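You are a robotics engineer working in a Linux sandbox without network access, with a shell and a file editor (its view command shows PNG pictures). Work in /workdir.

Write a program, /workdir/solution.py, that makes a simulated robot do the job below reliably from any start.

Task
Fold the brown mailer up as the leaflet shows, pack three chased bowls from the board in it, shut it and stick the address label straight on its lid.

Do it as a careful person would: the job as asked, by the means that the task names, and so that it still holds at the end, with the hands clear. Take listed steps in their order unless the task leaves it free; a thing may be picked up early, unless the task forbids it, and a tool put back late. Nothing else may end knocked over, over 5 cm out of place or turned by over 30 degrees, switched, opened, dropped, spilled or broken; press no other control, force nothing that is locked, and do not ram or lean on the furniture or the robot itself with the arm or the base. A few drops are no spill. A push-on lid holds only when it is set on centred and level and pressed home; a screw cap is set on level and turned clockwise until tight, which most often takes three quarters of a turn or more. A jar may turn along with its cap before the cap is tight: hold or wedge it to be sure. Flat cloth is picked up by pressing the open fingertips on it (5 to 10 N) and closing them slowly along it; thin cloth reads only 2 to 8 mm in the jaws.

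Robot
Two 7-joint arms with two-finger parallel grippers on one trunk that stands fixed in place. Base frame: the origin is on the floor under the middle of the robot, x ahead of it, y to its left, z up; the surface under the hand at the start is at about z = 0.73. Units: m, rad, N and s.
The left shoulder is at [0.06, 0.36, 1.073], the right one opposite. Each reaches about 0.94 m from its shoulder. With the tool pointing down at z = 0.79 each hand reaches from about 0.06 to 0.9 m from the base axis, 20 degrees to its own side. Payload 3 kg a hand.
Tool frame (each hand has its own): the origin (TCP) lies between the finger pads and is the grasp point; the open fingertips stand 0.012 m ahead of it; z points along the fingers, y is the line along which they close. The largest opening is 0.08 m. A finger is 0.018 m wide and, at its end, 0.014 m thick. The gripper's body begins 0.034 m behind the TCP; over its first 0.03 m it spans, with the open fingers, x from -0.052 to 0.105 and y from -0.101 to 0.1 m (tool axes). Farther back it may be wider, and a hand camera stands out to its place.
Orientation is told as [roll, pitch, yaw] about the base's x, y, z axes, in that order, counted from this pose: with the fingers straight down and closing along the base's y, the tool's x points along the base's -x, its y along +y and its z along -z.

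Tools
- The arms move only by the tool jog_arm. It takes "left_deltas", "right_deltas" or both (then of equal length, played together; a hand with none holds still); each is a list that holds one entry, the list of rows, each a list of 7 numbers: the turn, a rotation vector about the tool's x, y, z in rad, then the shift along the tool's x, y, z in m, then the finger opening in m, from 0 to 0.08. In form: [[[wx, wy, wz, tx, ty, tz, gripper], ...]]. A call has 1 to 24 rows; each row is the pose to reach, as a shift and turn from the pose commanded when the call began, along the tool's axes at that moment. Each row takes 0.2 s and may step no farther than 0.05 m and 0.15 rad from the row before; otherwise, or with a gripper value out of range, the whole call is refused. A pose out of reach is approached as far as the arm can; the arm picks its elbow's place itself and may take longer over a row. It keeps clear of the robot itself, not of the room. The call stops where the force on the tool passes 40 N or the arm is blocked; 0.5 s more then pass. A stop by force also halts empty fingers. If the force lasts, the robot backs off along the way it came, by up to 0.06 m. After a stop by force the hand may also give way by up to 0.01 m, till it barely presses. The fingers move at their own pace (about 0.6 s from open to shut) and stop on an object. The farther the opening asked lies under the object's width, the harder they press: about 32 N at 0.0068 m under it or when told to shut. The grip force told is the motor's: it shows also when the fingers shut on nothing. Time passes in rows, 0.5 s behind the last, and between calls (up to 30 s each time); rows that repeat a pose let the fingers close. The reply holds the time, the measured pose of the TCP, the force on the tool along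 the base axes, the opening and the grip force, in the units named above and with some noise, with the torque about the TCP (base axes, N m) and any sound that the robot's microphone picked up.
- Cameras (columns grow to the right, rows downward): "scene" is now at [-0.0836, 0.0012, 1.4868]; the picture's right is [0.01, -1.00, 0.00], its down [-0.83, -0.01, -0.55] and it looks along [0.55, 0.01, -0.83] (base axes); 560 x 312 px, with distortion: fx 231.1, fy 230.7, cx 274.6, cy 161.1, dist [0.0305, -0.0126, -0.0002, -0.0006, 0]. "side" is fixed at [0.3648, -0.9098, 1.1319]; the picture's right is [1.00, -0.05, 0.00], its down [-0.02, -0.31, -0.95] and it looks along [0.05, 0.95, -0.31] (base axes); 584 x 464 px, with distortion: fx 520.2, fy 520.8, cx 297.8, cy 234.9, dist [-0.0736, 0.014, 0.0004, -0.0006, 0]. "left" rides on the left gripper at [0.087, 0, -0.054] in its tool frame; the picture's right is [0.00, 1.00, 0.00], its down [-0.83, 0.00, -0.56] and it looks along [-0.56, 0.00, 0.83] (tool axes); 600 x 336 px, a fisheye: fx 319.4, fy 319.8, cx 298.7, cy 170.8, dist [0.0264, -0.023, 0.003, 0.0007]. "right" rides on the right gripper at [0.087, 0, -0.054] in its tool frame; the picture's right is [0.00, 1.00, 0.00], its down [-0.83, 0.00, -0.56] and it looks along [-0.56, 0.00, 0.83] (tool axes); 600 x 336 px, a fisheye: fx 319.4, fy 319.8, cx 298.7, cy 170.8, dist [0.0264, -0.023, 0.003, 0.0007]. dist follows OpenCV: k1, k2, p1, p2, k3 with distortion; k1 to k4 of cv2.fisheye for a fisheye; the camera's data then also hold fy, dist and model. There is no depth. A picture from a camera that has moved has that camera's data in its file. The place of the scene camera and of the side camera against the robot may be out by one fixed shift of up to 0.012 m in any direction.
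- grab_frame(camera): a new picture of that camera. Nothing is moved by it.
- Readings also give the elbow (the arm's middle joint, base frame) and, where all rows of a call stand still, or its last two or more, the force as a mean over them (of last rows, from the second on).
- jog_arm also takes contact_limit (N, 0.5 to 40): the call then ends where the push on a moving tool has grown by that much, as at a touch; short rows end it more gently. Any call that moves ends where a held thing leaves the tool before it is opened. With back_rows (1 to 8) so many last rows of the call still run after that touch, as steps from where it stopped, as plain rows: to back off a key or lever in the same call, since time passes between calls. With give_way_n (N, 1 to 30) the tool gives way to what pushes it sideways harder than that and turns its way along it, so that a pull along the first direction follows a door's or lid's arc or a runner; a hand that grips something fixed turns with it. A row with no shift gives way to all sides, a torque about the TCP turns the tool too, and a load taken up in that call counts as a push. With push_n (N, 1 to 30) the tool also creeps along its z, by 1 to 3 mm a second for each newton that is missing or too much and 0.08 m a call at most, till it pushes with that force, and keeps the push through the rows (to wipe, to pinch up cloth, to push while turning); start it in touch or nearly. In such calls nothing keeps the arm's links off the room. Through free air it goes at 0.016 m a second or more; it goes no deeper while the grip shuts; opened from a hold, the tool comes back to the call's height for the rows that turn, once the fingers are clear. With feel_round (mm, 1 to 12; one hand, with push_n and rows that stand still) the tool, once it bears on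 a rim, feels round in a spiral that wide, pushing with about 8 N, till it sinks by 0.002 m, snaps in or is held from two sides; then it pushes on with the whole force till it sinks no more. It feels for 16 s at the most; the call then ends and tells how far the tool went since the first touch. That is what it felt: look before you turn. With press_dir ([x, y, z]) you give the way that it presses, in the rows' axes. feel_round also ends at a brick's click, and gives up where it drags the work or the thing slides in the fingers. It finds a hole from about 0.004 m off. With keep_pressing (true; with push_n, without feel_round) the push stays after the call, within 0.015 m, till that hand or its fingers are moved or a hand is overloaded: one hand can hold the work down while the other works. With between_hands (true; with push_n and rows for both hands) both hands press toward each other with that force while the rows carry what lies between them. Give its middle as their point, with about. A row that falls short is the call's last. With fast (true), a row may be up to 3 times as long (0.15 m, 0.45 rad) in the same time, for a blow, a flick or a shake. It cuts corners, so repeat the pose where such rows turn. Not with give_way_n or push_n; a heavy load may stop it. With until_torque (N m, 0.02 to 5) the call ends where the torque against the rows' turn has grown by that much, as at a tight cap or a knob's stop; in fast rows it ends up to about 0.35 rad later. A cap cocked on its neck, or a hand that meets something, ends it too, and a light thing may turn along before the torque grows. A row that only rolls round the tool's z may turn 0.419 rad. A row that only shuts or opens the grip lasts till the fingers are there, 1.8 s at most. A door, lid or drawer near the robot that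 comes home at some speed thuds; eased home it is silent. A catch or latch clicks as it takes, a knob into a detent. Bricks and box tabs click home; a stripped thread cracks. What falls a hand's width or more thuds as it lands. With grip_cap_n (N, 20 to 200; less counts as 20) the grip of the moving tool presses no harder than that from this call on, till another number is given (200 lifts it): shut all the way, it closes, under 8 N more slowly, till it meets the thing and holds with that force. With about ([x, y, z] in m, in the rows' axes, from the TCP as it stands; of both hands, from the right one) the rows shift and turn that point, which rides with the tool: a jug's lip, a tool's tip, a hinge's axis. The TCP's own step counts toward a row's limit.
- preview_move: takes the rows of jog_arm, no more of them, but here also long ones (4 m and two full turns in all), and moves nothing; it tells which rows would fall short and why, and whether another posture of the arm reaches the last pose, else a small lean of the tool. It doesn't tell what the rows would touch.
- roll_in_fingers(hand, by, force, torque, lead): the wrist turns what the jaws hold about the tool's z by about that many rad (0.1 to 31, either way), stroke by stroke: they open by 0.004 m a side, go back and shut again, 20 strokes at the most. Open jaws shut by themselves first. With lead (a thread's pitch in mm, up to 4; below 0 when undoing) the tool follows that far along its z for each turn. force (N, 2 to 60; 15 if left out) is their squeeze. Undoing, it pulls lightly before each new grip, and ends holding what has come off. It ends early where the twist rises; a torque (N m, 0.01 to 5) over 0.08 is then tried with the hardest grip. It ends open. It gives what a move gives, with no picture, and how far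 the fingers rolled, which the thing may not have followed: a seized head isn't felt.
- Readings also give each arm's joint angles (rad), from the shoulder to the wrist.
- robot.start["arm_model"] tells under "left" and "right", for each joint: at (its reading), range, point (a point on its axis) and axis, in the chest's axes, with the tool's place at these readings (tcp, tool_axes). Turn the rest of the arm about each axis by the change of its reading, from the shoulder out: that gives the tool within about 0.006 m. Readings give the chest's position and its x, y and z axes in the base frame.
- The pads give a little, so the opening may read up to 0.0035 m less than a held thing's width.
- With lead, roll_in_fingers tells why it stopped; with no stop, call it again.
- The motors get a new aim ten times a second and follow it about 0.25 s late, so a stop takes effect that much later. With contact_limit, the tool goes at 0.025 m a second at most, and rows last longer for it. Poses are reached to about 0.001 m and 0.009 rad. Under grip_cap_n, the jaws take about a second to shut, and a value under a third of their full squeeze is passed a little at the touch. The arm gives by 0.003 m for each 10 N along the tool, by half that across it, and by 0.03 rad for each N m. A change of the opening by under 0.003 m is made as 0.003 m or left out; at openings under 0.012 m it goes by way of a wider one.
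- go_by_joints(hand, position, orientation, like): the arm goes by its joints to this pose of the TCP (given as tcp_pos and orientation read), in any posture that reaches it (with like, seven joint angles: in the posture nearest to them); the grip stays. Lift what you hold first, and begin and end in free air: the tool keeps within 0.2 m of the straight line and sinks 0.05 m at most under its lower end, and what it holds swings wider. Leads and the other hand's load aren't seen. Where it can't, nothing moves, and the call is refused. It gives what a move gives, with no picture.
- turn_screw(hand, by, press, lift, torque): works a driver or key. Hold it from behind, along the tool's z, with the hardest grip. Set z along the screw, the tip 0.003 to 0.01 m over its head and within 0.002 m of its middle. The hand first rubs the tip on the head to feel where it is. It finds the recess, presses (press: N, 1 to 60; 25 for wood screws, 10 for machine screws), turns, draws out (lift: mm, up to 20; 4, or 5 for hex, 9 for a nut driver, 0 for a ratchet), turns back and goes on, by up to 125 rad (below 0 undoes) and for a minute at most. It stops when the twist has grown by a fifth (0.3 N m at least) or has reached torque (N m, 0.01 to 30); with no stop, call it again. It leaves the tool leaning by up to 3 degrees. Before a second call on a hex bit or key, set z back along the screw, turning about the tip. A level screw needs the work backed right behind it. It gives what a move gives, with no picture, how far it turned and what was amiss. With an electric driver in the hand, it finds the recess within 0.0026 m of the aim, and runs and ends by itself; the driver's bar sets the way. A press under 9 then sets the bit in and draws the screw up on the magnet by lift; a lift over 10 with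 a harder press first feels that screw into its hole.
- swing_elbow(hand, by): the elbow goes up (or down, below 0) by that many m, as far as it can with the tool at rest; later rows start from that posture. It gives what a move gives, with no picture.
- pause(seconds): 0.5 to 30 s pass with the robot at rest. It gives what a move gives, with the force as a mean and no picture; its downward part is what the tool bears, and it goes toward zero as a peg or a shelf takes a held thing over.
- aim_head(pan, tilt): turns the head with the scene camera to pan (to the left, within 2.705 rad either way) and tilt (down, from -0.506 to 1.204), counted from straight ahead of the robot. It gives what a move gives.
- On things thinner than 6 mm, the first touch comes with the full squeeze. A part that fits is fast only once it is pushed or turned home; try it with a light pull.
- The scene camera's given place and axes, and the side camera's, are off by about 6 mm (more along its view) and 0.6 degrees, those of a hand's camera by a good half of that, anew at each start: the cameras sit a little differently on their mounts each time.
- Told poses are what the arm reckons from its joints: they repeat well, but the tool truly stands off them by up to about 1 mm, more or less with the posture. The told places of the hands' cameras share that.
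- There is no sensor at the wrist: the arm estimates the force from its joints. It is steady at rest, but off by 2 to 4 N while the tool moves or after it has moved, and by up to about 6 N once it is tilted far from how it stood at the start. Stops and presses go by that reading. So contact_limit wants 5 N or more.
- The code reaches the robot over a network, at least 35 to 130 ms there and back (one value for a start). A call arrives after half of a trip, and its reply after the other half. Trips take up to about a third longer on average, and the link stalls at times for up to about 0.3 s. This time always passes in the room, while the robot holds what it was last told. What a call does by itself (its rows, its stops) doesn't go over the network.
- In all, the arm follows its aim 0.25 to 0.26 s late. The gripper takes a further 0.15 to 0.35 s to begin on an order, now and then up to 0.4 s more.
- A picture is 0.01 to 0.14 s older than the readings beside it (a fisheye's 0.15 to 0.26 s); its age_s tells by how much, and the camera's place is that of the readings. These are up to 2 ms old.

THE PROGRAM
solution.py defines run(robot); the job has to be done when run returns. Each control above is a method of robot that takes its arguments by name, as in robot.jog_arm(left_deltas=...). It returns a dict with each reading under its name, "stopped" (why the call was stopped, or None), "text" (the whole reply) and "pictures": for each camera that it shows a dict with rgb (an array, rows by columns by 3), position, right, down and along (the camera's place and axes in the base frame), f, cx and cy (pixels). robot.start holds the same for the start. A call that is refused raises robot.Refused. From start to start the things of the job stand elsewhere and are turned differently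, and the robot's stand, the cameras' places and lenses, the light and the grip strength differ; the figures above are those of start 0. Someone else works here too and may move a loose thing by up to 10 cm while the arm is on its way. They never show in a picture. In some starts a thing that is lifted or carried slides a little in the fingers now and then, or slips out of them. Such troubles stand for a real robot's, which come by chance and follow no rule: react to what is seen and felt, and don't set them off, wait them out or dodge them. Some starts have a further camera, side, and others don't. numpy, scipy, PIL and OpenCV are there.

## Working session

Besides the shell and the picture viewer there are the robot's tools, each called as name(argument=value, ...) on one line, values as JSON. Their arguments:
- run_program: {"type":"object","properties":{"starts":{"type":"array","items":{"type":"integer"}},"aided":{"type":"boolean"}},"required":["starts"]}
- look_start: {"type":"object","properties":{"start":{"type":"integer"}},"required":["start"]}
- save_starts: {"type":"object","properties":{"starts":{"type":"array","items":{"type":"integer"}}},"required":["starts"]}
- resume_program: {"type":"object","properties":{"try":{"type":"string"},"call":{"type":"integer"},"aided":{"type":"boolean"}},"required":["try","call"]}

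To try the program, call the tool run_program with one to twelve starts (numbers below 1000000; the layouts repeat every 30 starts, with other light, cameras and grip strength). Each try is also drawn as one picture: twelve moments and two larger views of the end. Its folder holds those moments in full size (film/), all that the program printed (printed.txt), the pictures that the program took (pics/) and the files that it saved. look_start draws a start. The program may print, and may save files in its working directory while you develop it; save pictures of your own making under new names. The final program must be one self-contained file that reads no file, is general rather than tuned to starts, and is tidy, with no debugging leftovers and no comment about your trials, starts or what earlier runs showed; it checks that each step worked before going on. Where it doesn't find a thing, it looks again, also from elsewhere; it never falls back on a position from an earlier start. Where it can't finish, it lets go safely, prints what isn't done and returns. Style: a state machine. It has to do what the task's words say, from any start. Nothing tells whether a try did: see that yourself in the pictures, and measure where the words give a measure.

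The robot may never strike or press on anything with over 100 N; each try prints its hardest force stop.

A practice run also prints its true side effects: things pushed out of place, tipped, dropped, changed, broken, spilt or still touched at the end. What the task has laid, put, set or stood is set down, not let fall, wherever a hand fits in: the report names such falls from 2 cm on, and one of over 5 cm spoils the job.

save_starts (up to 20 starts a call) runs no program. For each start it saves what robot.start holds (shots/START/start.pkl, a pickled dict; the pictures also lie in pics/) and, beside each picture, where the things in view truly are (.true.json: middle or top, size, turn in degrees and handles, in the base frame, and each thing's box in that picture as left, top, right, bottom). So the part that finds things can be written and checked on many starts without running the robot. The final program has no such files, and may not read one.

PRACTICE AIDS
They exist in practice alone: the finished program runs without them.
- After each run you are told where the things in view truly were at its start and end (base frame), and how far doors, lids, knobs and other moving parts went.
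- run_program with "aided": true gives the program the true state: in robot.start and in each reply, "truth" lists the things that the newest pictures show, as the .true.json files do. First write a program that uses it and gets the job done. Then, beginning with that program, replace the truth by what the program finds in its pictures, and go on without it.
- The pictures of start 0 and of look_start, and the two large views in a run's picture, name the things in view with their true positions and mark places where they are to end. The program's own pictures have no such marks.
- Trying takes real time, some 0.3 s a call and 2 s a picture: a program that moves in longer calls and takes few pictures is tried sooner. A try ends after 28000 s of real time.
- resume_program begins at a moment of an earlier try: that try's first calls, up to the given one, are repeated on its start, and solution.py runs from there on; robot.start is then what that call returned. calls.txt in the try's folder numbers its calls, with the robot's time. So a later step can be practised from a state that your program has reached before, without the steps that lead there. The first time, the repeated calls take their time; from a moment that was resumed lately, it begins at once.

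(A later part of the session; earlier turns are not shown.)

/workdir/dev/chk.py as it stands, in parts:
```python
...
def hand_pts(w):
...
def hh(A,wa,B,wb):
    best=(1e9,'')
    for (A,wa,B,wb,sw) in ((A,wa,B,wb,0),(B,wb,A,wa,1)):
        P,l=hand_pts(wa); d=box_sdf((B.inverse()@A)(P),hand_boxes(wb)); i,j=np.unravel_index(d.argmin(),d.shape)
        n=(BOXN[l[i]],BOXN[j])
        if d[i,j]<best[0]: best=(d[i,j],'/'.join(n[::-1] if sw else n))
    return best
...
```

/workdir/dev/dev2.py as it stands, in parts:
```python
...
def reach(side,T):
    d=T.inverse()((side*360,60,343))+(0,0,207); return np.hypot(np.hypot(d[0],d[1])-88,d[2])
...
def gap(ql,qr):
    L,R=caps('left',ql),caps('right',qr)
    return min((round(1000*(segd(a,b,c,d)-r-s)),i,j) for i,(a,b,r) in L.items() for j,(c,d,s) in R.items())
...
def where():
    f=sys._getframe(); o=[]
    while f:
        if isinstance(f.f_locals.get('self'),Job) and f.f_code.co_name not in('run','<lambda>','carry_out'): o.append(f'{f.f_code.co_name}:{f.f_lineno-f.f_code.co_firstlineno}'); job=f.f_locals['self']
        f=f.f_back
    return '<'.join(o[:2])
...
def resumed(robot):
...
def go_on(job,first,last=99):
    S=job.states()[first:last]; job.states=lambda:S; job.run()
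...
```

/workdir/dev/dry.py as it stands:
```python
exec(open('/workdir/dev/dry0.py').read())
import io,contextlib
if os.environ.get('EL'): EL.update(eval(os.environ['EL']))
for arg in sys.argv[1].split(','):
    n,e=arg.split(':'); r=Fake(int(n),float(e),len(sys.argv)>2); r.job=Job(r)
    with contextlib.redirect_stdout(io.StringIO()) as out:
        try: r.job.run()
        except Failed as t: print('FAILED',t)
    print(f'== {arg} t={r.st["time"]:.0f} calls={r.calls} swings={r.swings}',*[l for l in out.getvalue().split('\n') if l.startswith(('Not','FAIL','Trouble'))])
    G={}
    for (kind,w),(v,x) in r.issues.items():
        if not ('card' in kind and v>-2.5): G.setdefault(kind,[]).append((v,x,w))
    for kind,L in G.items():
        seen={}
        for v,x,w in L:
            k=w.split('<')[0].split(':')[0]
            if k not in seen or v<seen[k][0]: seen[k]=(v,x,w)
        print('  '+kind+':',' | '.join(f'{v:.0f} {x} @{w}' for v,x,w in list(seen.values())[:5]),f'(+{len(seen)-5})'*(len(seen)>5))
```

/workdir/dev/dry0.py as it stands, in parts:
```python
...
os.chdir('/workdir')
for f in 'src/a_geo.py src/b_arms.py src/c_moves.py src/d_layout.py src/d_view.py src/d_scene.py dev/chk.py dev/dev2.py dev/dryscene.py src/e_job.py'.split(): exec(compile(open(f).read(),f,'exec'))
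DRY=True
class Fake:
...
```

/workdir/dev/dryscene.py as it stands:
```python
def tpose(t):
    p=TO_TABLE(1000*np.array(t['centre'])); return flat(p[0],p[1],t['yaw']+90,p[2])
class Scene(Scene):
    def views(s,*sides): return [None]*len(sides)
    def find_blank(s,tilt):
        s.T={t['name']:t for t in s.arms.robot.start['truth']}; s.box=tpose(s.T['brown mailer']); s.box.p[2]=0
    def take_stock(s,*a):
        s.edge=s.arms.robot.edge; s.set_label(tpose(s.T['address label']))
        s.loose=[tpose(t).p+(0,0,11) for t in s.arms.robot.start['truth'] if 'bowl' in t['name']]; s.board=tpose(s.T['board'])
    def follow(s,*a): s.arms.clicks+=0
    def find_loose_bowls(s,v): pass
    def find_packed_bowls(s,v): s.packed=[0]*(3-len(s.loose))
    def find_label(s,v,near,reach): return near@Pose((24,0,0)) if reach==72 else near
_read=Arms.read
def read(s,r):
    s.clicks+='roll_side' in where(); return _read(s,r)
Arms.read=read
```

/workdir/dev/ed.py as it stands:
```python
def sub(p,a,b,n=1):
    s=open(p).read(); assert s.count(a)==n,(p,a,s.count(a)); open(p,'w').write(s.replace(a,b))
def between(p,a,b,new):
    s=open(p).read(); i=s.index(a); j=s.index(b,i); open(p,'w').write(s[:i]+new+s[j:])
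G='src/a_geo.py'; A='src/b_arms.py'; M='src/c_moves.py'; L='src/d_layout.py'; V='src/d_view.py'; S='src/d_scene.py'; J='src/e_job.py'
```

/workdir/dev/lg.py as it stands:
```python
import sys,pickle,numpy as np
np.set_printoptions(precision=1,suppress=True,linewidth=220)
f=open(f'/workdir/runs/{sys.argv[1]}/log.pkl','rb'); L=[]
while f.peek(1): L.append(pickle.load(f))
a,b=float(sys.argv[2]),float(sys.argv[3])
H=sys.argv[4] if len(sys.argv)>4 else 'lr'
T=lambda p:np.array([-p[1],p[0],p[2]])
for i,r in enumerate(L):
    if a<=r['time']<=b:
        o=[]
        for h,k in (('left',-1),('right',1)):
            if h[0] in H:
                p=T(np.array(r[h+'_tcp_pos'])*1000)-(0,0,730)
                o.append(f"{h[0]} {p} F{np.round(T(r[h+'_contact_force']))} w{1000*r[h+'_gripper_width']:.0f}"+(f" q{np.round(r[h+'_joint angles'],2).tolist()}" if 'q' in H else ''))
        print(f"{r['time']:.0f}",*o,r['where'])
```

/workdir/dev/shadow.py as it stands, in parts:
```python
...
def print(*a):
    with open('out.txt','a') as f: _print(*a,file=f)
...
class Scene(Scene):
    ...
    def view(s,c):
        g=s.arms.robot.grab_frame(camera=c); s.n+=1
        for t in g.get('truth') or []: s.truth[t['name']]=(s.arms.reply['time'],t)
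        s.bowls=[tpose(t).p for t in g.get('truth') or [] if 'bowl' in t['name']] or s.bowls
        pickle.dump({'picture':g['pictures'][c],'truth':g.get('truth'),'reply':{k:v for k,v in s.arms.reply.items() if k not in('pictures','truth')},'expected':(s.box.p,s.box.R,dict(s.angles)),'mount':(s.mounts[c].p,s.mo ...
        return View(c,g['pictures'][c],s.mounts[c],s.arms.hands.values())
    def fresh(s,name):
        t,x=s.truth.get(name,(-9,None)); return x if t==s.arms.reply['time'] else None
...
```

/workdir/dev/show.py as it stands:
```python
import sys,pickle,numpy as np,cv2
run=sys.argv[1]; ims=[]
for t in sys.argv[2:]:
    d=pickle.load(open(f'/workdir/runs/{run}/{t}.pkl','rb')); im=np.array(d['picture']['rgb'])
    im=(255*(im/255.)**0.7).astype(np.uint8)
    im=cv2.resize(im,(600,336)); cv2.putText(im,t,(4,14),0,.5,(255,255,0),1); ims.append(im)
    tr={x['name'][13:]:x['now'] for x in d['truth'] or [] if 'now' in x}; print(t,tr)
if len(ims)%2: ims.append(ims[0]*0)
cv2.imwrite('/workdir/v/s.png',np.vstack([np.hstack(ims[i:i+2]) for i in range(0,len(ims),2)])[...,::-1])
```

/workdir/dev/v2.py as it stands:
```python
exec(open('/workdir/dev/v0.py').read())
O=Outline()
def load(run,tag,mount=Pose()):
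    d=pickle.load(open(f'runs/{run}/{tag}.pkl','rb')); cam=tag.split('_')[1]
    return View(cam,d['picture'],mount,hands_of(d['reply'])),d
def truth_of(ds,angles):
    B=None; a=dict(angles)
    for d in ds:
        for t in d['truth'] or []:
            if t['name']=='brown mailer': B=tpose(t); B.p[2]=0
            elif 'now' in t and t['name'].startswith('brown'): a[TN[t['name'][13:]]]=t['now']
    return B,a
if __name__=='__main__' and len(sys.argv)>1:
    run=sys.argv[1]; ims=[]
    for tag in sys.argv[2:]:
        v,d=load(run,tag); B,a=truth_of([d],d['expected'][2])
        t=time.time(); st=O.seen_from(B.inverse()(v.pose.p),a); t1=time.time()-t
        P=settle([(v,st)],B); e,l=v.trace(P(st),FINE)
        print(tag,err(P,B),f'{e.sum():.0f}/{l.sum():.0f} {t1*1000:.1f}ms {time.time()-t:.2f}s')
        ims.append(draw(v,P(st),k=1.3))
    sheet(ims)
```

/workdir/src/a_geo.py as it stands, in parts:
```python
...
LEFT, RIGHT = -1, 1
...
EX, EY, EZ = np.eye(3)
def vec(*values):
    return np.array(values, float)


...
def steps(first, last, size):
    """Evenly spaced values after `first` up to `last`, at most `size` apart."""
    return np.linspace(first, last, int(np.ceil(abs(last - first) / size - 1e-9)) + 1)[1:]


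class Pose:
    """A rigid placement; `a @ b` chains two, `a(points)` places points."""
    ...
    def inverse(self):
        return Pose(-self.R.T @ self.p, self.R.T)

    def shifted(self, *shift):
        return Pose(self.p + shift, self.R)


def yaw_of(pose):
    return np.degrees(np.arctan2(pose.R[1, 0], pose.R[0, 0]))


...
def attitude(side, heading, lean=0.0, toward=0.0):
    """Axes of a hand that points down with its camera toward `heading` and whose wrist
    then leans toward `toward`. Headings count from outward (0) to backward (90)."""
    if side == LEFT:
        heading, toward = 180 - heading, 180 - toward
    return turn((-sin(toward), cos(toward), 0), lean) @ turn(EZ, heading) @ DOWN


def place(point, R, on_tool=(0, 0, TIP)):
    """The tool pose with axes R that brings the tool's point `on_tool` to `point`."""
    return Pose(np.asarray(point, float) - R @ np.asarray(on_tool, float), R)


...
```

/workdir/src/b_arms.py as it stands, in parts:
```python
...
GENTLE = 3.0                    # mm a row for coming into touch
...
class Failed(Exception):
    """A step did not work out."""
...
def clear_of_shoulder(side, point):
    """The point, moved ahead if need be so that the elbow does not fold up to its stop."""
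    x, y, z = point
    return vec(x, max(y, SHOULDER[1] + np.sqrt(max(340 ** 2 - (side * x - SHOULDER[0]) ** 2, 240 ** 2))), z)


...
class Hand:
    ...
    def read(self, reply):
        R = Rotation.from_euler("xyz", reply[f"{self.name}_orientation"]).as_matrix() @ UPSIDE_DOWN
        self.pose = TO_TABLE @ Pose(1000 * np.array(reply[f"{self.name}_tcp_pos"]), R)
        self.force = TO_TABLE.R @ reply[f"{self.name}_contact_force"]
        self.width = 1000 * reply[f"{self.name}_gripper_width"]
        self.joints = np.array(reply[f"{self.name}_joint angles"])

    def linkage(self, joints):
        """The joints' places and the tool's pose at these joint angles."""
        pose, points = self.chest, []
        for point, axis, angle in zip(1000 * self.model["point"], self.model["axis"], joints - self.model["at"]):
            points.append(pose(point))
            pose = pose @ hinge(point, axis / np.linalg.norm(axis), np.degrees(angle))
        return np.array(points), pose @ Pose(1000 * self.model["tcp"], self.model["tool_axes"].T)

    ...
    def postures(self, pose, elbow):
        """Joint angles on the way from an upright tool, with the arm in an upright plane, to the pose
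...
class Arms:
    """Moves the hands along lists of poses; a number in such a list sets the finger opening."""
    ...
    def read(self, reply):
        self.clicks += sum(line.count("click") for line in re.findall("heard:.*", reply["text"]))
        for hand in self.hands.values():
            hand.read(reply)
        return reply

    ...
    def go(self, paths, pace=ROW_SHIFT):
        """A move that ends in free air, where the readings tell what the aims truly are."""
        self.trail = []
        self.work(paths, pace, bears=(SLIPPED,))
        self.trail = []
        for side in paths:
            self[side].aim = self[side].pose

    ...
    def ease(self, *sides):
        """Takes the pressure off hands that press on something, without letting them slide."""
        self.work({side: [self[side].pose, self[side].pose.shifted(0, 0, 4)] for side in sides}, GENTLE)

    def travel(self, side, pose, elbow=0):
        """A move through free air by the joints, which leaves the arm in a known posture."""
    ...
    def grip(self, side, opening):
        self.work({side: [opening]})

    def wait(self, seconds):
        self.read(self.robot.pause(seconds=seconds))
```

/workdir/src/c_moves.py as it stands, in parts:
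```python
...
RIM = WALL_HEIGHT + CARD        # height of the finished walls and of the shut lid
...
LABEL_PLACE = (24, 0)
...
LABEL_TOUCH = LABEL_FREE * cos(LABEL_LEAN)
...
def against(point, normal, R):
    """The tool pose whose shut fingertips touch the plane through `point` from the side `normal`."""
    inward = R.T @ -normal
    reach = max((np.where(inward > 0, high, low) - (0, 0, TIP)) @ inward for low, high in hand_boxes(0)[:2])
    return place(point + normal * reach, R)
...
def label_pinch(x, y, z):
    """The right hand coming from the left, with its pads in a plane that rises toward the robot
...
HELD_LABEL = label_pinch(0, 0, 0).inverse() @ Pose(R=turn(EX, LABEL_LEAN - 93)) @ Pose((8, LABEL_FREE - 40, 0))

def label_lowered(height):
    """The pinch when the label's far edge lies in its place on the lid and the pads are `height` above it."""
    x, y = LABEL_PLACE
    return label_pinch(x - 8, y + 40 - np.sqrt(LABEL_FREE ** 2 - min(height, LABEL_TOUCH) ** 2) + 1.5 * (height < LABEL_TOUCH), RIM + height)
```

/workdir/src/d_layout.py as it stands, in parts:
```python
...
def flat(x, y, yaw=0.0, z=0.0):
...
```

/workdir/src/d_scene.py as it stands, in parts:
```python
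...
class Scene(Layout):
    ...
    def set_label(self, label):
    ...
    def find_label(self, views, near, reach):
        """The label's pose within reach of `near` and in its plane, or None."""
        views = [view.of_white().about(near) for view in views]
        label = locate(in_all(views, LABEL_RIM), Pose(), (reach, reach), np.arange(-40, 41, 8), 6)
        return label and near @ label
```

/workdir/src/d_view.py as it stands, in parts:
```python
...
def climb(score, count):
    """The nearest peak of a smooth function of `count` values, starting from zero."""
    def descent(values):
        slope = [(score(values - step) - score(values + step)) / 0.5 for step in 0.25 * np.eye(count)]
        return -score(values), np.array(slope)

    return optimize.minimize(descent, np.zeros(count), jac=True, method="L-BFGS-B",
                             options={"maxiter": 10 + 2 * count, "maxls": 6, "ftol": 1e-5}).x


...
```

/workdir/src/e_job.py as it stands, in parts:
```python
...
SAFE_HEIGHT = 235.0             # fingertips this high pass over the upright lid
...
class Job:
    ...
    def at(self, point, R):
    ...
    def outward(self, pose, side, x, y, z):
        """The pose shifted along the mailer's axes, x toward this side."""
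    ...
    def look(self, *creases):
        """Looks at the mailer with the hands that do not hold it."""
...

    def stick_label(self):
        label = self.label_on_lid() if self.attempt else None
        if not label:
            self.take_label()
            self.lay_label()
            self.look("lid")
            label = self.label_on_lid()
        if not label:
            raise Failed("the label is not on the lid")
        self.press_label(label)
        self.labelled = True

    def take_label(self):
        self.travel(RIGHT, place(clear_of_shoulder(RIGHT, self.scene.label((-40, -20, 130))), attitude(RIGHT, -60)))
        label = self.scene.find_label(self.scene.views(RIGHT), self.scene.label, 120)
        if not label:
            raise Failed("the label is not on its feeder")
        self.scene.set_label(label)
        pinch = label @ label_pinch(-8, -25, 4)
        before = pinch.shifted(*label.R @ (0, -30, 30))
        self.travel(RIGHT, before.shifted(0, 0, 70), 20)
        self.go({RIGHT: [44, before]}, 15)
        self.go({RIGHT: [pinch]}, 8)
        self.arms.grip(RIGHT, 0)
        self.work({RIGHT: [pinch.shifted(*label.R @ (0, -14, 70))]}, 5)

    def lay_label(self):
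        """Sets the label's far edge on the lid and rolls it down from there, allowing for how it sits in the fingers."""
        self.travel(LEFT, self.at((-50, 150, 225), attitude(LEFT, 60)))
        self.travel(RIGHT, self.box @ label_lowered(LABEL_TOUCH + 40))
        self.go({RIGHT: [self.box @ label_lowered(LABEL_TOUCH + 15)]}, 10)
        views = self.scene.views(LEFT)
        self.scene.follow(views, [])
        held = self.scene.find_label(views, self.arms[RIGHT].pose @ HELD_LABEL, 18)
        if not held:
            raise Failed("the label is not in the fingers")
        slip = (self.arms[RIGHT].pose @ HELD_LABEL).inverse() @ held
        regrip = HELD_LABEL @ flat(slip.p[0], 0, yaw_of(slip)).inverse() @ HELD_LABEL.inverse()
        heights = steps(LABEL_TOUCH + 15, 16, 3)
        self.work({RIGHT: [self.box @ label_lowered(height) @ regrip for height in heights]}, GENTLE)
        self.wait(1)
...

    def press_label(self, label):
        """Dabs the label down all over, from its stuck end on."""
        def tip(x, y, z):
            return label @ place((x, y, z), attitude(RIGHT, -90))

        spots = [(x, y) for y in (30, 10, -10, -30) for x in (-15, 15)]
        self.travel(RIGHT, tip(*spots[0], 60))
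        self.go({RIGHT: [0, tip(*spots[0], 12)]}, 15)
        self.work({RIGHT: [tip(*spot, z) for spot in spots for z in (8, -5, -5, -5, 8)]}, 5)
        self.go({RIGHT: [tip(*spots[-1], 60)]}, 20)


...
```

resume_program(try="074_start19", call=493, aided=true)

```text
start 19: the program ran to its end; ended at 924 s after 32 calls; force stops 1, the hardest at 40 N; side effects: parcel label is still touched; picture: runs/080_start19/film.png
truly, at the start (base frame, m): brown mailer middle [0.546, 0.001, 0.731], turned -90.0 degrees; chased bowl middle [0.619, 0.35, 0.751], turned -71.0 degrees; brown mailer inside top [0.55, 0.001, 0.733], turned -90.0 degrees; chased bowl middle [0.529, 0.318, 0.751], turned -71.0 degrees; chased bowl middle [0.709, 0.381, 0.751], turned -71.0 degrees; address label middle [0.528, -0.323, 0.805], turned -92.0 degrees; brown mailer right front ear middle [0.462, -0.125, 0.731], turned to -0.0 degrees (shut 90.0, open 0.0); brown mailer front wall middle [0.461, 0.001, 0.731], turned to 0.0 degrees (shut 90.0, open 0.0); brown mailer right outer wall middle [0.546, -0.129, 0.731], turned to -0.0 degrees (shut 90.0, open 0.0); brown mailer right wall top middle [0.546, -0.159, 0.731], turned to 0.0 degrees (shut 90.0, open 0.0); brown mailer right inner wall middle [0.546, -0.188, 0.731], turned to 0.0 degrees (shut 90.0, open 0.0); brown mailer right back ear middle [0.631, -0.125, 0.731], turned to 0.0 degrees (shut 90.0, open 0.0); brown mailer back wall middle [0.632, 0.001, 0.731], turned to -0.0 degrees (shut 90.0, open 0.0); brown mailer left front ear middle [0.462, 0.127, 0.731], turned to -0.0 degrees (shut 90.0, open 0.0); brown mailer left outer wall middle [0.546, 0.131, 0.731], turned to -0.0 degrees (shut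 90.0, open 0.0); board middle [0.619, 0.35, 0.735], turned -71.0 degrees
truly, at the end (base frame, m): brown mailer middle [0.493, -0.003, 0.731], turned -90.0 degrees; chased bowl middle [0.519, -0.048, 0.744], turned -61.0 degrees; brown mailer inside top [0.497, -0.003, 0.733], turned -90.0 degrees; chased bowl middle [0.521, 0.047, 0.744], turned -87.0 degrees; chased bowl middle [0.485, 0.001, 0.744], turned -74.0 degrees; address label middle [0.489, -0.028, 0.798], turned -89.0 degrees; brown mailer lid middle [0.494, -0.003, 0.782], turned to 91.0 degrees (shut 90.0, open 0.0); brown mailer tuck flap middle [0.437, -0.003, 0.757], turned to 88.5 degrees (shut 90.0, open 0.0); brown mailer front wall middle [0.434, -0.003, 0.758], turned to 89.4 degrees (shut 90.0, open 0.0); brown mailer right wall top middle [0.493, -0.103, 0.785], turned to 90.5 degrees (shut 90.0, open 0.0); brown mailer right lid wing middle [0.492, -0.095, 0.763], turned to 89.3 degrees (shut 90.0, open 0.0); brown mailer right front ear middle [0.459, -0.103, 0.757], turned to 89.5 degrees (shut 90.0, open 0.0); brown mailer right inner wall middle [0.493, -0.1, 0.758], turned to 88.8 degrees (shut 90.0, open 0.0); brown mailer back wall middle [0.552, -0.004, 0.758], turned to 91.0 degrees (shut 90.0, open 0.0); brown mailer right outer wall middle [0.493, -0.107, 0.758], turned to 89.5 degrees (shut 90.0, open 0.0); brown mailer left lid wing middle [0.494, 0.089, 0.763], turned to 88.8 degrees (shut 90.0, open 0.0)
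truly, parts that move: brown mailer right front ear turns from 90 (shut) to 0 (open) degrees: -0 at the start, -46 to 144 on the way, 89.5 at the end; brown mailer front wall turns from 90 (shut) to 0 (open) degrees: 0 at the start, 0 to 152.7 on the way, 89.4 at the end; brown mailer right outer wall turns from 90 (shut) to 0 (open) degrees: -0 at the start, -0 to 90.5 on the way, 89.5 at the end; brown mailer right wall top turns from 90 (shut) to 0 (open) degrees: 0 at the start, 0 to 99.3 on the way, 90.5 at the end; brown mailer right inner wall turns from 90 (shut) to 0 (open) degrees: 0 at the start, 0 to 108.3 on the way, 88.8 at the end; brown mailer right back ear turns from 90 (shut) to 0 (open) degrees: 0 at the start, -29.8 to 136.3 on the way, 89.5 at the end; brown mailer back wall turns from 90 (shut) to 0 (open) degrees: -0 at the start, -0 to 148.7 on the way, 91 at the end; brown mailer left front ear turns from 90 (shut) to 0 (open) degrees: -0 at the start, -46 to 145.3 on the way, 89.5 at the end
```

```bash
cd /workdir; dev/o 080_start19; python3 dev/lg.py 080_start19 896 900 r; python3 - <<'E'
import pickle,numpy as np,cv2,glob
ims=[]
for f in sorted(glob.glob('/workdir/runs/080_start19/p*.pkl')):
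    d=pickle.load(open(f,'rb')); im=np.array(d['picture']['rgb'])[170:336,200:400]
    im=cv2.resize(im,None,fx=1.5,fy=1.5,interpolation=cv2.INTER_CUBIC); cv2.putText(im,f[-12:-9],(4,14),0,.5,(255,255,0),1); ims.append(im)
ims+=[ims[0]*0]*(-len(ims)%4)
cv2.imwrite('/workdir/v/s.png',np.vstack([np.hstack(ims[i:i+4]) for i in range(0,len(ims),4)])[...,::-1])
E
```

```text
start (array([ 22.2,   4.2, 100. ]), -88.0, 46, [0.801, 0.858], [0.06, 0.08, 0.0]) [-0.4  0.1  3.7] 0.4
40 (array([23.2,  4.2, 81. ]), -87.0, 40, [0.785, 0.837], [0.06, 0.08, 0.0]) [-0.7  0.8  3.4] 0.4
32 (array([23.1,  2.2, 77. ]), -87.0, 32, [0.785, 0.829], [0.06, 0.08, 0.0]) [0.2 0.5 4.1] 0.4
24 (array([23. ,  0.2, 73. ]), -87.0, 24, [0.785, 0.822], [0.06, 0.08, 0.0]) [0.4 0.4 4.3] 0.4
16 (array([23. , -0.8, 70. ]), -87.0, 18, [0.785, 0.814], [0.06, 0.08, 0.0]) [0.9 0.8 5.3] 0.4
12 (array([23. , -1.8, 67. ]), -87.0, 11, [0.784, 0.81], [0.06, 0.08, 0.0]) [-0.  -0.4  4.4] 0.4
open (array([23. , -1.8, 67. ]), -86.0, 12, [0.784, 0.809], [0.06, 0.08, 0.0]) [-0.2 -1.7  3.2] 8.8
back (array([22.7, -7.8, 68. ]), -87.0, 24, [0.784, 0.811], [0.06, 0.08, 0.0]) [0.5 1.  3.3] 8.8
back (array([ 23.5, -13.8,  68. ]), -88.0, 23, [0.784, 0.811], [0.06, 0.08, 0.0]) [0.4 1.  3.2] 8.8
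back (array([ 23.3, -19.8,  68. ]), -88.0, 28, [0.784, 0.812], [0.06, 0.08, 0.0]) [0.3 1.2 3.1] 8.8
back (array([ 24.1, -25.9,  68. ]), -89.0, 24, [0.784, 0.812], [0.06, 0.08, 0.0]) [-0.3  0.7  2.8] 8.8
898 r [ 13.7 491.6 126.9] F[-0.  0.  4.] w0 
```

View /workdir/v/s.png

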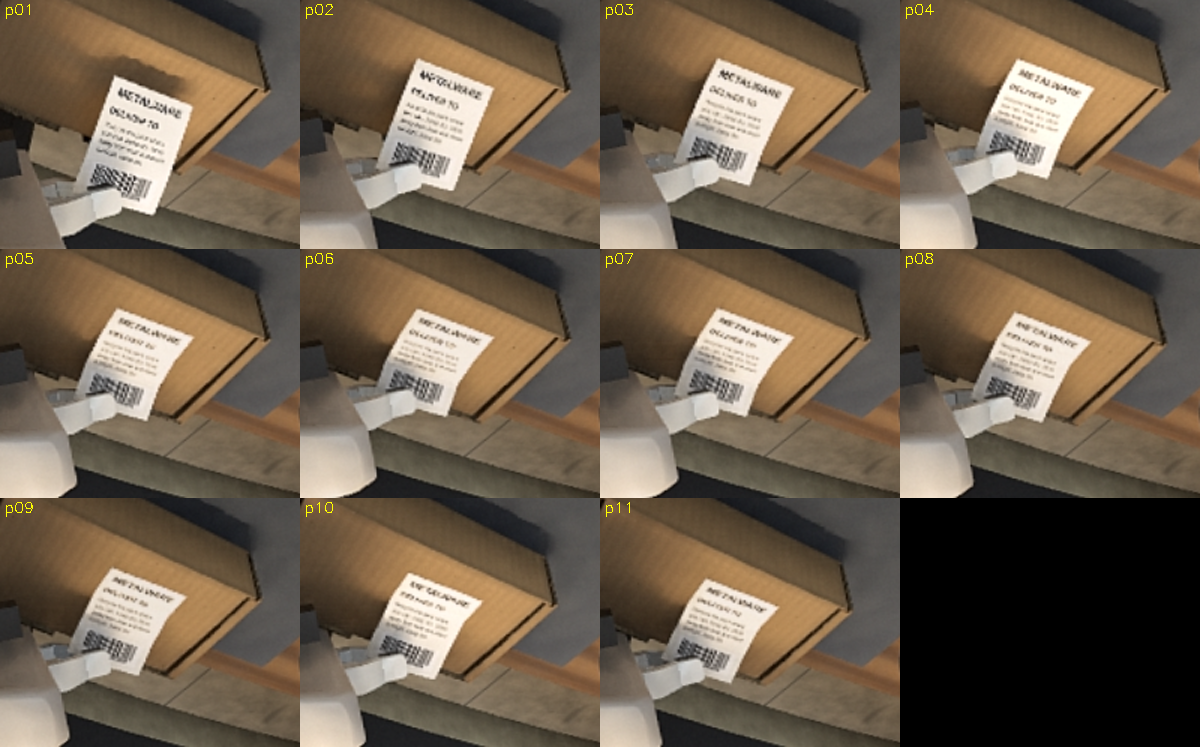

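```bash
cd /workdir && cat > dev/c2.py <<'E'
exec(open('/workdir/dev/dry0.py').read())
r=Fake(19,414,None); a=Arms(r); res=[]
for heading in (-180,-135,-90,-45,0,45,70,90):
  for lean,toward in ((0,0),(15,90),(25,90),(20,135),(25,60),(20,180)):
    o=[]
    for by in (475,580):
        box=flat(0,by); Rp=box@label_lowered(16)
        qr=a[RIGHT].postures(Rp,0)[-1]
        T=box@place((24,20,RIM),attitude(LEFT,heading,lean,toward)); ql=a[LEFT].postures(T,0)[-1]
        e=np.linalg.norm(a[LEFT].linkage(ql)[1].p-T.p)
        o.append((gap(ql,qr)[0],round(e)))
    d=hh(T,0,Rp,9); res.append((round(d[0]),d[1],heading,lean,toward,o))
for x in sorted(res,reverse=True)[:22]: print(x)
E
python3 dev/c2.py
```

```text
(15, 'body/fin', -180, 20, 135, [(-85, 0), (-63, 0)])
(7, 'body2/body', 90, 25, 90, [(16, 0), (16, 0)])
(7, 'body2/body', -90, 25, 90, [(16, 0), (16, 0)])
(7, 'body/tip', -180, 20, 180, [(-39, 0), (-75, 0)])
(5, 'body2/body', 0, 25, 90, [(13, 0), (13, 0)])
(5, 'body2/body', -180, 25, 90, [(13, 0), (13, 0)])
(5, 'body/fin2', 0, 15, 90, [(13, 0), (13, 0)])
(4, 'body2/body', 90, 25, 60, [(16, 0), (16, 0)])
(4, 'block/body', -180, 15, 90, [(-4, 0), (13, 0)])
(-6, 'cam/body', 0, 20, 135, [(11, 0), (16, 0)])
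(-6, 'body2/body', 90, 20, 135, [(1, 0), (1, 0)])
(-6, 'body2/body', -90, 20, 135, [(1, 0), (1, 0)])
(-6, 'block/body', -180, 0, 0, [(-62, 0), (-37, 0)])
(-7, 'cam/body', 0, 0, 0, [(-35, 0), (-19, 0)])
(-7, 'cam/body', -90, 25, 60, [(16, 0), (16, 0)])
(-8, 'body2/body', 70, 25, 60, [(-5, 0), (-5, 0)])
(-10, 'body2/body', 90, 15, 90, [(2, 0), (2, 0)])
(-10, 'body2/body', -90, 15, 90, [(2, 0), (2, 0)])
(-11, 'cam/body', -45, 20, 135, [(11, 0), (16, 0)])
(-12, 'cam/body', -45, 25, 90, [(40, 0), (40, 0)])
(-13, 'cam/body', 0, 20, 180, [(-25, 0), (-17, 0)])
(-13, 'body2/body', 70, 25, 90, [(-10, 0), (-10, 0)])
```

```bash
cd /workdir && cat > dev/c2.py <<'E'
exec(open('/workdir/dev/dry0.py').read())
r=Fake(19,414,None); a=Arms(r); res=[]
for heading in (-180,-135,-90,-45,0,45,90):
  for lean,toward in ((28,90),(35,90),(42,90),(35,60),(45,60),(35,120),(45,40)):
    o=[]
    for by in (475,580):
        box=flat(0,by); Rp=box@label_lowered(16)
        qr=a[RIGHT].postures(Rp,0)[-1]
        T=box@against(vec(24,24,RIM),EZ,attitude(LEFT,heading,lean,toward)); ql=a[LEFT].postures(T,0)[-1]
        e=np.linalg.norm(a[LEFT].linkage(ql)[1].p-T.p)
        o.append((gap(ql,qr)[0],round(e),round(np.minimum(ql-a[LEFT].limits[0],a[LEFT].limits[1]-ql).min(),2)))
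    d=hh(T,0,Rp,9); pts,l=hand_pts(0); res.append((round(d[0]),d[1],heading,lean,toward,o,round(T(pts)[l>=4][:,2].min())))
for x in sorted(res,reverse=True)[:26]: print(*x)
print(gap(ql,qr),qr)
E
python3 dev/c2.py | sed 's/np.float64//g'
```

```text
34 body2/body 90 42 90 [(32, 0, (0.73)), (11, 2, (0.19))] 29
29 tip/tip -180 35 120 [(-34, 0, (0.0)), (-42, 2, (0.0))] 47
24 body2/body 90 35 90 [(32, 0, (0.81)), (21, 0, (0.47))] 43
17 body/body 90 35 120 [(17, 0, (0.75)), (-8, 1, (0.22))] 48
17 body/body -90 35 120 [(17, 0, (0.75)), (-8, 1, (0.22))] 63
16 cam/body 0 35 120 [(17, 0, (0.75)), (-8, 1, (0.23))] 47
14 body2/body 90 28 90 [(22, 0, (0.83)), (22, 0, (0.6))] 56
11 cam/body -90 42 90 [(32, 0, (0.73)), (11, 2, (0.19))] 63
11 cam/body -90 35 90 [(32, 0, (0.82)), (20, 0, (0.47))] 71
11 cam/body -90 28 90 [(22, 0, (0.89)), (22, 0, (0.6))] 78
10 body2/body 0 42 90 [(23, 0, (0.74)), (11, 2, (0.2))] 31
10 body2/body -180 42 90 [(23, 0, (0.0)), (-1, 3, (0.0))] 31
5 body2/body 0 35 90 [(17, 0, (0.82)), (17, 0, (0.48))] 43
5 body2/body 0 28 90 [(14, 0, (0.89)), (14, 0, (0.61))] 55
5 body2/body -180 35 90 [(17, 0, (0.0)), (6, 0, (0.0))] 43
5 body2/body -180 28 90 [(14, 0, (0.0)), (14, 0, (0.0))] 55
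5 block/body 90 45 60 [(38, 0, (0.47)), (38, 0, (0.57))] 31
2 block/body 90 35 60 [(27, 0, (0.53)), (27, 0, (0.6))] 48
-3 cam/body2 -45 45 40 [(12, 0, (0.96)), (12, 0, (0.73))] 26
-5 body/block 45 45 40 [(-8, 0, (0.95)), (-8, 0, (0.72))] 23
-5 body/block -135 45 40 [(-8, 0, (0.95)), (-8, 0, (0.72))] 60
-5 block/body 90 45 40 [(22, 0, (0.2)), (22, 0, (0.33))] 36
-8 cam/body2 -45 45 60 [(37, 0, (0.86)), (37, 0, (0.57))] 26
-8 body2/body2 45 45 60 [(-11, 0, (0.86)), (-11, 0, (0.57))] 25
-8 body2/body2 -135 45 60 [(-11, 0, (0.86)), (-11, 0, (0.57))] 60
-12 cam/body -45 28 90 [(48, 0, (0.89)), (41, 0, (0.61))] 64
(22, 'l7', 'body') [ 0.9  0.9 -0.   1.6 -1.   1.6  0.3]
```

```bash
cd /workdir && python3 - <<'E'
exec(open('dev/ed.py').read())
between(J,'    def stick_label(self):','    def press_label(','''    def stick_label(self):
        label = self.label_on_lid() if self.attempt else None
        if not label:
            self.take_label()
            self.lay_label()
            self.look("lid")
            label = self.label_on_lid()
        if not label:
            raise Failed("the label is not on the lid")
        self.press_label(label)
        self.labelled = True

    def take_label(self):
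        """Peels the label off its feeder. If it is gone from there it may cling to a finger, so they shut all the same."""
        self.travel(RIGHT, place(clear_of_shoulder(RIGHT, self.scene.label((-40, -20, 130))), attitude(RIGHT, -60)))
        label = self.scene.find_label(self.scene.views(RIGHT), self.scene.label, (120, 120))
        if not label:
            return self.arms.grip(RIGHT, 0)
        self.scene.set_label(label)
        pinch = label @ label_pinch(-8, -26, 4)
        before = pinch.shifted(*label.R @ (0, -30, 30))
        self.travel(RIGHT, before.shifted(0, 0, 70), 20)
        self.go({RIGHT: [44, before]}, 15)
        self.go({RIGHT: [pinch]}, 8)
        self.arms.grip(RIGHT, 0)
        self.work({RIGHT: [pinch.shifted(*label.R @ (0, -14, 70))]}, 5)

    def lay_label(self):
        """Sets the label's far edge on the lid and rolls it down from there, allowing for how it sits in the fingers.
        The left hand holds it down while the right one pulls free of the glue."""
        self.travel(LEFT, self.at((-50, 150, 225), attitude(LEFT, 60)))
        self.travel(RIGHT, self.box @ label_lowered(LABEL_TOUCH + 40))
        self.go({RIGHT: [self.box @ label_lowered(LABEL_TOUCH + 15)]}, 10)
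        views = self.scene.views(LEFT)
        self.scene.follow(views, [])
        held = self.scene.find_label(views, self.arms[RIGHT].pose @ HELD_LABEL, (18, 18))
        if not held:
            raise Failed("the label is not in the fingers")
        slip = (self.arms[RIGHT].pose @ HELD_LABEL).inverse() @ held
        regrip = HELD_LABEL @ flat(slip.p[0], 0, yaw_of(slip)).inverse() @ HELD_LABEL.inverse()
        heights = steps(LABEL_TOUCH + 15, 15, 3)
        self.work({RIGHT: [self.box @ label_lowered(height) @ regrip for height in heights]}, GENTLE)
        holder = self.box @ label_holder()
        self.go({LEFT: [12, self.outward(holder, LEFT, 0, 50, 90), holder.shifted(0, 0, 20)]}, 25)
        self.work({LEFT: [holder.shifted(0, 0, -5)]}, GENTLE)
        self.work({RIGHT: [10, self.arms[RIGHT].aim @ Pose((0, -5, 0))]}, GENTLE)
        self.wait(1)
        self.work({RIGHT: [self.outward(self.arms[RIGHT].aim, RIGHT, 0, -45, 0)]}, GENTLE)
        self.arms.ease(LEFT)
        self.go({LEFT: [holder.shifted(0, 0, 20), self.outward(holder, LEFT, 60, 70, 110)]}, 25)
        self.go({RIGHT: [self.outward(self.arms[RIGHT].aim, RIGHT, 0, -10, 70)]}, 15)
        self.travel(LEFT, self.at((-200, 100, SAFE_HEIGHT), attitude(LEFT, 20)))

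    def label_on_lid(self):
        return self.scene.find_label(self.scene.views(LEFT, RIGHT), self.box @ Pose((0, 0, RIM + 1)), (66, 24))

''')
sub(M,'''def label_lowered(''','''def label_holder():
    """The left fingertips on the far end of the label, leaning back from the right hand."""
    return against(vec(LABEL_PLACE[0], LABEL_PLACE[1] + 27, RIM), EZ, attitude(LEFT, 90, 35, 80))


def label_lowered(''')
sub(S,'Pose(), (reach, reach), np.arange(-40, 41, 8), 6)','Pose(), reach, np.arange(-40, 41, 8), 6)')
sub(V,'''method="L-BFGS-B",
''','''method="L-BFGS-B", bounds=[(-12, 12)] * count,
''')
sub('dev/dryscene.py','if reach==72 else','if reach[0]==66 else')
E
cat > dev/x8.py <<'E'
def run(robot):
    job=resumed(robot); a=job.arms; w=a.work
    def work(paths,*r,**k):
        w(paths,*r,**k)
        if 'lay_label' in where() and a.reply['time']>905:
            job.scene.view('left'); t=job.scene.fresh('address label')
            print(where()[:12],t and (job.box.inverse()(tpose(t).p),t['yaw'],t['tilt'],t['foot_top_z']),a[LEFT].force,a[RIGHT].force,round(a[RIGHT].width,1))
    job.work=work
    job.take_label=lambda:0
    go_on(job,18); job.look('lid'); job.label_on_lid(); print(job.scene.fresh('address label'))
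E
python3 dev/dry.py 19:414,21:515,0:215 card | grep -o '^==.*\|[a-zA-Z]*:[^|]*label[^|]*\||[^|]*label[^|]*'; dev/res 074_start19 897 x8.py
```

```text
== 19:414 t=815 calls=273 swings=110
== 21:515 t=809 calls=272 swings=106
== 0:215 t=838 calls=273 swings=118
try 074_start19 call 493 t 896.9 lay_label:5<stick_label:4
```

resume_program(try="074_start19", call=493, aided=true)

```text
start 19: the program ran to its end; ended at 980 s after 50 calls; force stops 0; side effects: none; picture: runs/081_start19/film.png
truly, at the start (base frame, m): brown mailer middle [0.546, 0.001, 0.731], turned -90.0 degrees; chased bowl middle [0.619, 0.35, 0.751], turned -71.0 degrees; brown mailer inside top [0.55, 0.001, 0.733], turned -90.0 degrees; chased bowl middle [0.529, 0.318, 0.751], turned -71.0 degrees; chased bowl middle [0.709, 0.381, 0.751], turned -71.0 degrees; address label middle [0.528, -0.323, 0.805], turned -92.0 degrees; brown mailer right front ear middle [0.462, -0.125, 0.731], turned to -0.0 degrees (shut 90.0, open 0.0); brown mailer front wall middle [0.461, 0.001, 0.731], turned to 0.0 degrees (shut 90.0, open 0.0); brown mailer right outer wall middle [0.546, -0.129, 0.731], turned to -0.0 degrees (shut 90.0, open 0.0); brown mailer right wall top middle [0.546, -0.159, 0.731], turned to 0.0 degrees (shut 90.0, open 0.0); brown mailer right inner wall middle [0.546, -0.188, 0.731], turned to 0.0 degrees (shut 90.0, open 0.0); brown mailer right back ear middle [0.631, -0.125, 0.731], turned to 0.0 degrees (shut 90.0, open 0.0); brown mailer back wall middle [0.632, 0.001, 0.731], turned to -0.0 degrees (shut 90.0, open 0.0); brown mailer left front ear middle [0.462, 0.127, 0.731], turned to -0.0 degrees (shut 90.0, open 0.0); brown mailer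 left outer wall middle [0.546, 0.131, 0.731], turned to -0.0 degrees (shut 90.0, open 0.0); board middle [0.619, 0.35, 0.735], turned -71.0 degrees
truly, at the end (base frame, m): address label middle [0.511, -0.025, 0.784], turned -88.0 degrees; brown mailer left wall top middle [0.513, 0.099, 0.784], turned to 90.8 degrees (shut 90.0, open 0.0); brown mailer right wall top middle [0.519, -0.101, 0.785], turned to 90.5 degrees (shut 90.0, open 0.0); brown mailer left lid wing middle [0.513, 0.092, 0.763], turned to 88.8 degrees (shut 90.0, open 0.0); brown mailer left outer wall middle [0.513, 0.103, 0.758], turned to 89.5 degrees (shut 90.0, open 0.0); brown mailer left inner wall middle [0.513, 0.096, 0.758], turned to 88.5 degrees (shut 90.0, open 0.0); brown mailer right lid wing middle [0.518, -0.093, 0.763], turned to 89.3 degrees (shut 90.0, open 0.0); brown mailer right outer wall middle [0.519, -0.104, 0.758], turned to 89.5 degrees (shut 90.0, open 0.0); brown mailer right inner wall middle [0.519, -0.097, 0.758], turned to 88.8 degrees (shut 90.0, open 0.0); brown mailer lid middle [0.517, -0.001, 0.782], turned to 91.5 degrees (shut 90.0, open 0.0); brown mailer front wall middle [0.457, -0.002, 0.758], turned to 89.4 degrees (shut 90.0, open 0.0); label feeder middle [0.571, -0.324, 0.767], turned -92.0 degrees; board middle [0.619, 0.35, 0.735], turned -71.0 degrees
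truly, parts that move: brown mailer right front ear turns from 90 (shut) to 0 (open) degrees: -0 at the start, -0 to -0 on the way, -0 at the end; brown mailer front wall turns from 90 (shut) to 0 (open) degrees: 0 at the start, 0 to 89.4 on the way, 89.4 at the end; brown mailer right outer wall turns from 90 (shut) to 0 (open) degrees: -0 at the start, -0 to 89.5 on the way, 89.5 at the end; brown mailer right wall top turns from 90 (shut) to 0 (open) degrees: 0 at the start, 0 to 90.5 on the way, 90.5 at the end; brown mailer right inner wall turns from 90 (shut) to 0 (open) degrees: 0 at the start, 0 to 88.8 on the way, 88.8 at the end; brown mailer right back ear turns from 90 (shut) to 0 (open) degrees: 0 at the start, 0 to 89.5 on the way, 89.5 at the end; brown mailer back wall turns from 90 (shut) to 0 (open) degrees: -0 at the start, -0 to 91.1 on the way, 90.8 at the end; brown mailer left front ear turns from 90 (shut) to 0 (open) degrees: -0 at the start, -0 to -0 on the way, -0 at the end
```

```bash
cd /workdir; dev/o 081_start19 220; ls runs/081_start19/*.pkl | tail -8 | xargs -n1 basename | tr '\n' ' '; python3 - <<'E'
import pickle,numpy as np,cv2,glob
ims=[]
for f in sorted(glob.glob('/workdir/runs/081_start19/p*.pkl'))[1:]:
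    d=pickle.load(open(f,'rb')); im=np.array(d['picture']['rgb'])[100:336,150:450]
    im=im.copy(); cv2.putText(im,f[-13:-4],(4,14),0,.5,(255,255,0),1); ims.append(im)
ims=ims[:12]; ims+=[ims[0]*0]*(-len(ims)%4)
cv2.imwrite('/workdir/v/s.png',np.vstack([np.hstack(ims[i:i+4]) for i in range(0,len(ims),4)])[...,::-1])
E
```

```text
stick the label on, attempt 1
   <1 t901> M=3,513,1 d=-0,-1,-1  q1.3 T=73(88)
   <1> label -1,-6,2 e=[0.6 0.3 0.7] y0 t47
lay_label:14 (array([23.4, -0.8, 68. ]), -89.0, 16, [0.785, 0.811]) [-0.5 -1.1  0.6] [0.9 0.6 4.5] 0.4
lay_label:17 (array([23.4, -0.8, 68. ]), -89.0, 16, [0.785, 0.811]) [-3.4 -5.  12. ] [0.8 2.  3.6] 0.4
lay_label:18 (array([23.4, -0.8, 68. ]), -88.0, 23, [0.785, 0.812]) [-3.2 -4.5 11.9] [ 1.5 -0.2  2.5] 10.4
lay_label:20 (array([23.3, -3.8, 54. ]), -88.0, 2, [0.782, 0.786]) [-2.5 -3.9 11.4] [0.5 0.8 2.6] 10.4
   <7 t935> M=3,513,2 d=0,0,0 e=1,-2,-0 q1.1 L=92(92)
   <9> label 27,-7,1 e=[ 4.4 -3.4  3.2] y0 t2
   <11 t972> M=2,514,2 d=-1,1,0  q1.1 L=92(92)
   <13 t977> M=2,514,2 d=0,-0,0  q1.1 L=92(92)
   <15> label 27,-8,1 e=[ 4.5 -3.6  3.2] y0 t2
{'name': 'address label', 'centre': [0.511, -0.025, 0.784], 'size': [0.06, 0.08, 0.0], 'yaw': -88.0, 'tilt': 2, 'foot_top_z': [0.782, 0.786]}
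p08_left.pkl p09_right.pkl p10_right.pkl p11_left.pkl p12_right.pkl p13_left.pkl p14_left.pkl p15_right.pkl 
```

View /workdir/v/s.png

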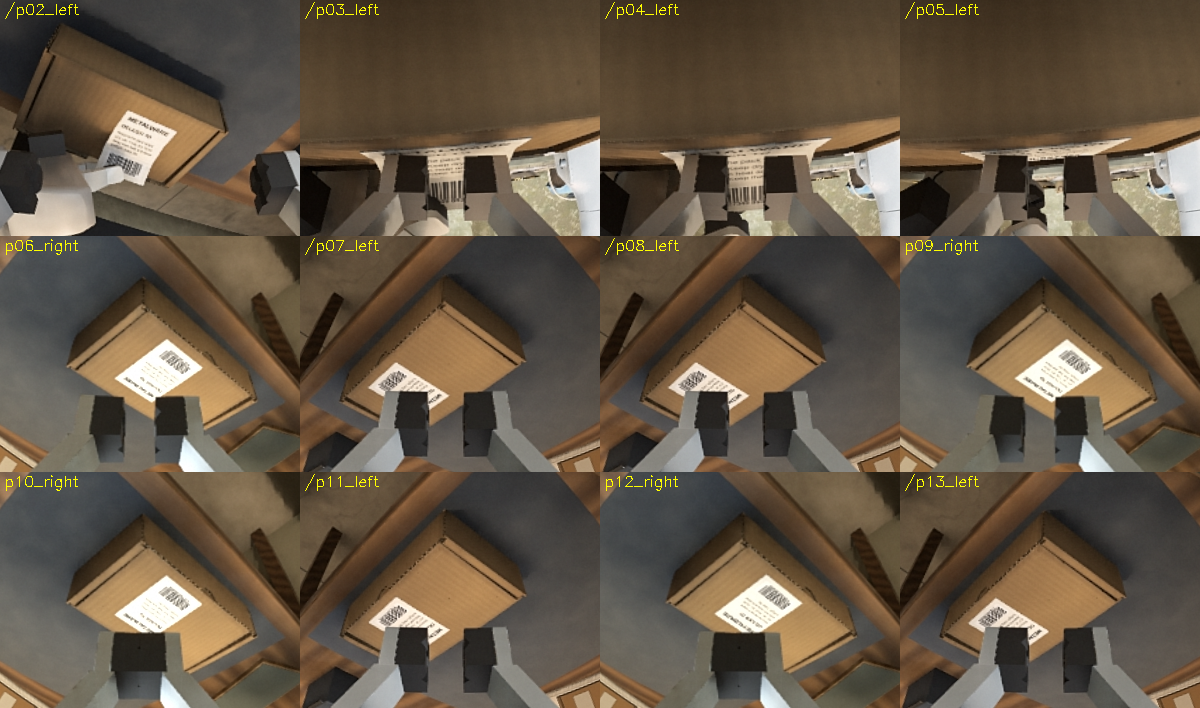

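```bash
cd /workdir && sed -i 's/self.box @ Pose((0, 0, RIM + 1)), (66, 24))/self.box @ Pose((0, 0, RIM - 2)), (66, 24))/' src/e_job.py && sed -n '/pack the bowls, attempt 1/,$p' runs/074_start7/out.txt | cut -c1-160; cat dev/v6.py | head -30; python3 dev/show.py 074_start7 p34_left p35_left p38_left p39_left p40_left p41_left >/dev/null
```

```text
pack the bowls, attempt 1
   <34> loose -394,542(e2) -393,447(e2) -380,338(e110)
   <35> loose -394,543(e2) -394,447(e3) -396,601(e37) -468,340(e132) -380,338(e110)
   <37 t600> M=-1,504,0 d=-0,2,0 e=-1,1,0 q1.1
   packed 43,24
   <38> loose -393,542(e1) -468,340(e217) -380,338(e205)
   <39> loose -320,223(e328) -393,542(e1)
   <40> loose -393,541(e2) -189,290(e324) -320,223(e328)
   <41> loose -349,297(e250) -274,291(e279) -173,292(e322) -393,541(e2)
   <42> loose -158,283(e318) -349,297(e250) -274,291(e279) -393,541(e2)
   <43> loose -226,190(e390) -76,248(e305) -297,162(e393) -227,373(e237) -349,297(e250) -393,541(e2)
   <44> loose -392,542(e1) -192,288(e324) -226,190(e390) -76,248(e305) -297,162(e393) -349,297(e250)
   !! left hand out of reach, approached as far as the arm can: row 4 (row 4: joint 4 at its end (1 is at the shoulder); short by 0.015  t=642 find_bowl:13<pack
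Trouble: out of reach, approached as far as the arm can: row 4 (row 4: joint 4 at its end (1 is at the shoulder); short by 0.015 m and 0.035 rad)
   <46 t654> M=-0,504,0 d=1,0,0 e=-0,1,0 q1.1
pack the bowls, attempt 2
   <48 t660> M=-1,504,0 d=-1,-0,-0 e=-1,1,0 q1.0
   packed 44,24
   <49> loose -392,542(e1) -176,288(e327) -226,190(e390) -76,248(e305) -297,162(e393) -349,297(e250)
   !! left hand out of reach, approached as far as the arm can: row 4 (row 4: joint 4 at its end (1 is at the shoulder); short by 0.017  t=670 find_bowl:13<pack
Trouble: out of reach, approached as far as the arm can: row 4 (row 4: joint 4 at its end (1 is at the shoulder); short by 0.017 m and 0.035 rad)
   <51 t682> M=-0,504,0 d=1,0,0 e=-0,1,0 q1.1
pack the bowls, attempt 3
   <53 t688> M=-1,504,0 d=-1,0,-0 e=-1,1,0 q1.1
   packed 43,24
   <54> loose -391,543(e1) -176,288(e327) -226,190(e390) -76,248(e305) -297,162(e393) -349,297(e250)
   !! left hand out of reach, approached as far as the arm can: row 4 (row 4: joint 4 at its end (1 is at the shoulder); short by 0.015  t=698 find_bowl:13<pack
Trouble: out of reach, approached as far as the arm can: row 4 (row 4: joint 4 at its end (1 is at the shoulder); short by 0.015 m and 0.035 rad)
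   <56 t710> M=-0,504,0 d=1,-0,0 e=-0,1,0 q1.1
Not done: pack the bowls; fold the tuck flap; fold the left wing; fold the right wing; bend the lid forward; shut the lid; stick the label on
exec(open('/workdir/dev/v2.py').read().split("if __name__")[0])
class NoArms:
    def __init__(s): s.robot=s; s.hands={}
def loadall(run,names):
    L=[]
    for n in names:
        d=pickle.load(open(f'/workdir/runs/{run}/{n}.pkl','rb')); L.append(load(run,n,Pose(*d['mount'])))
    sc=Scene(NoArms()); ex=L[0][1]['expected']; sc.box=Pose(ex[0],ex[1]); sc.angles.update(ex[2]); sc.card_redness=L[0][1]['redness']
    B,a=truth_of([d for v,d in L],{})
    return sc,[v for v,d in L],B,a
```

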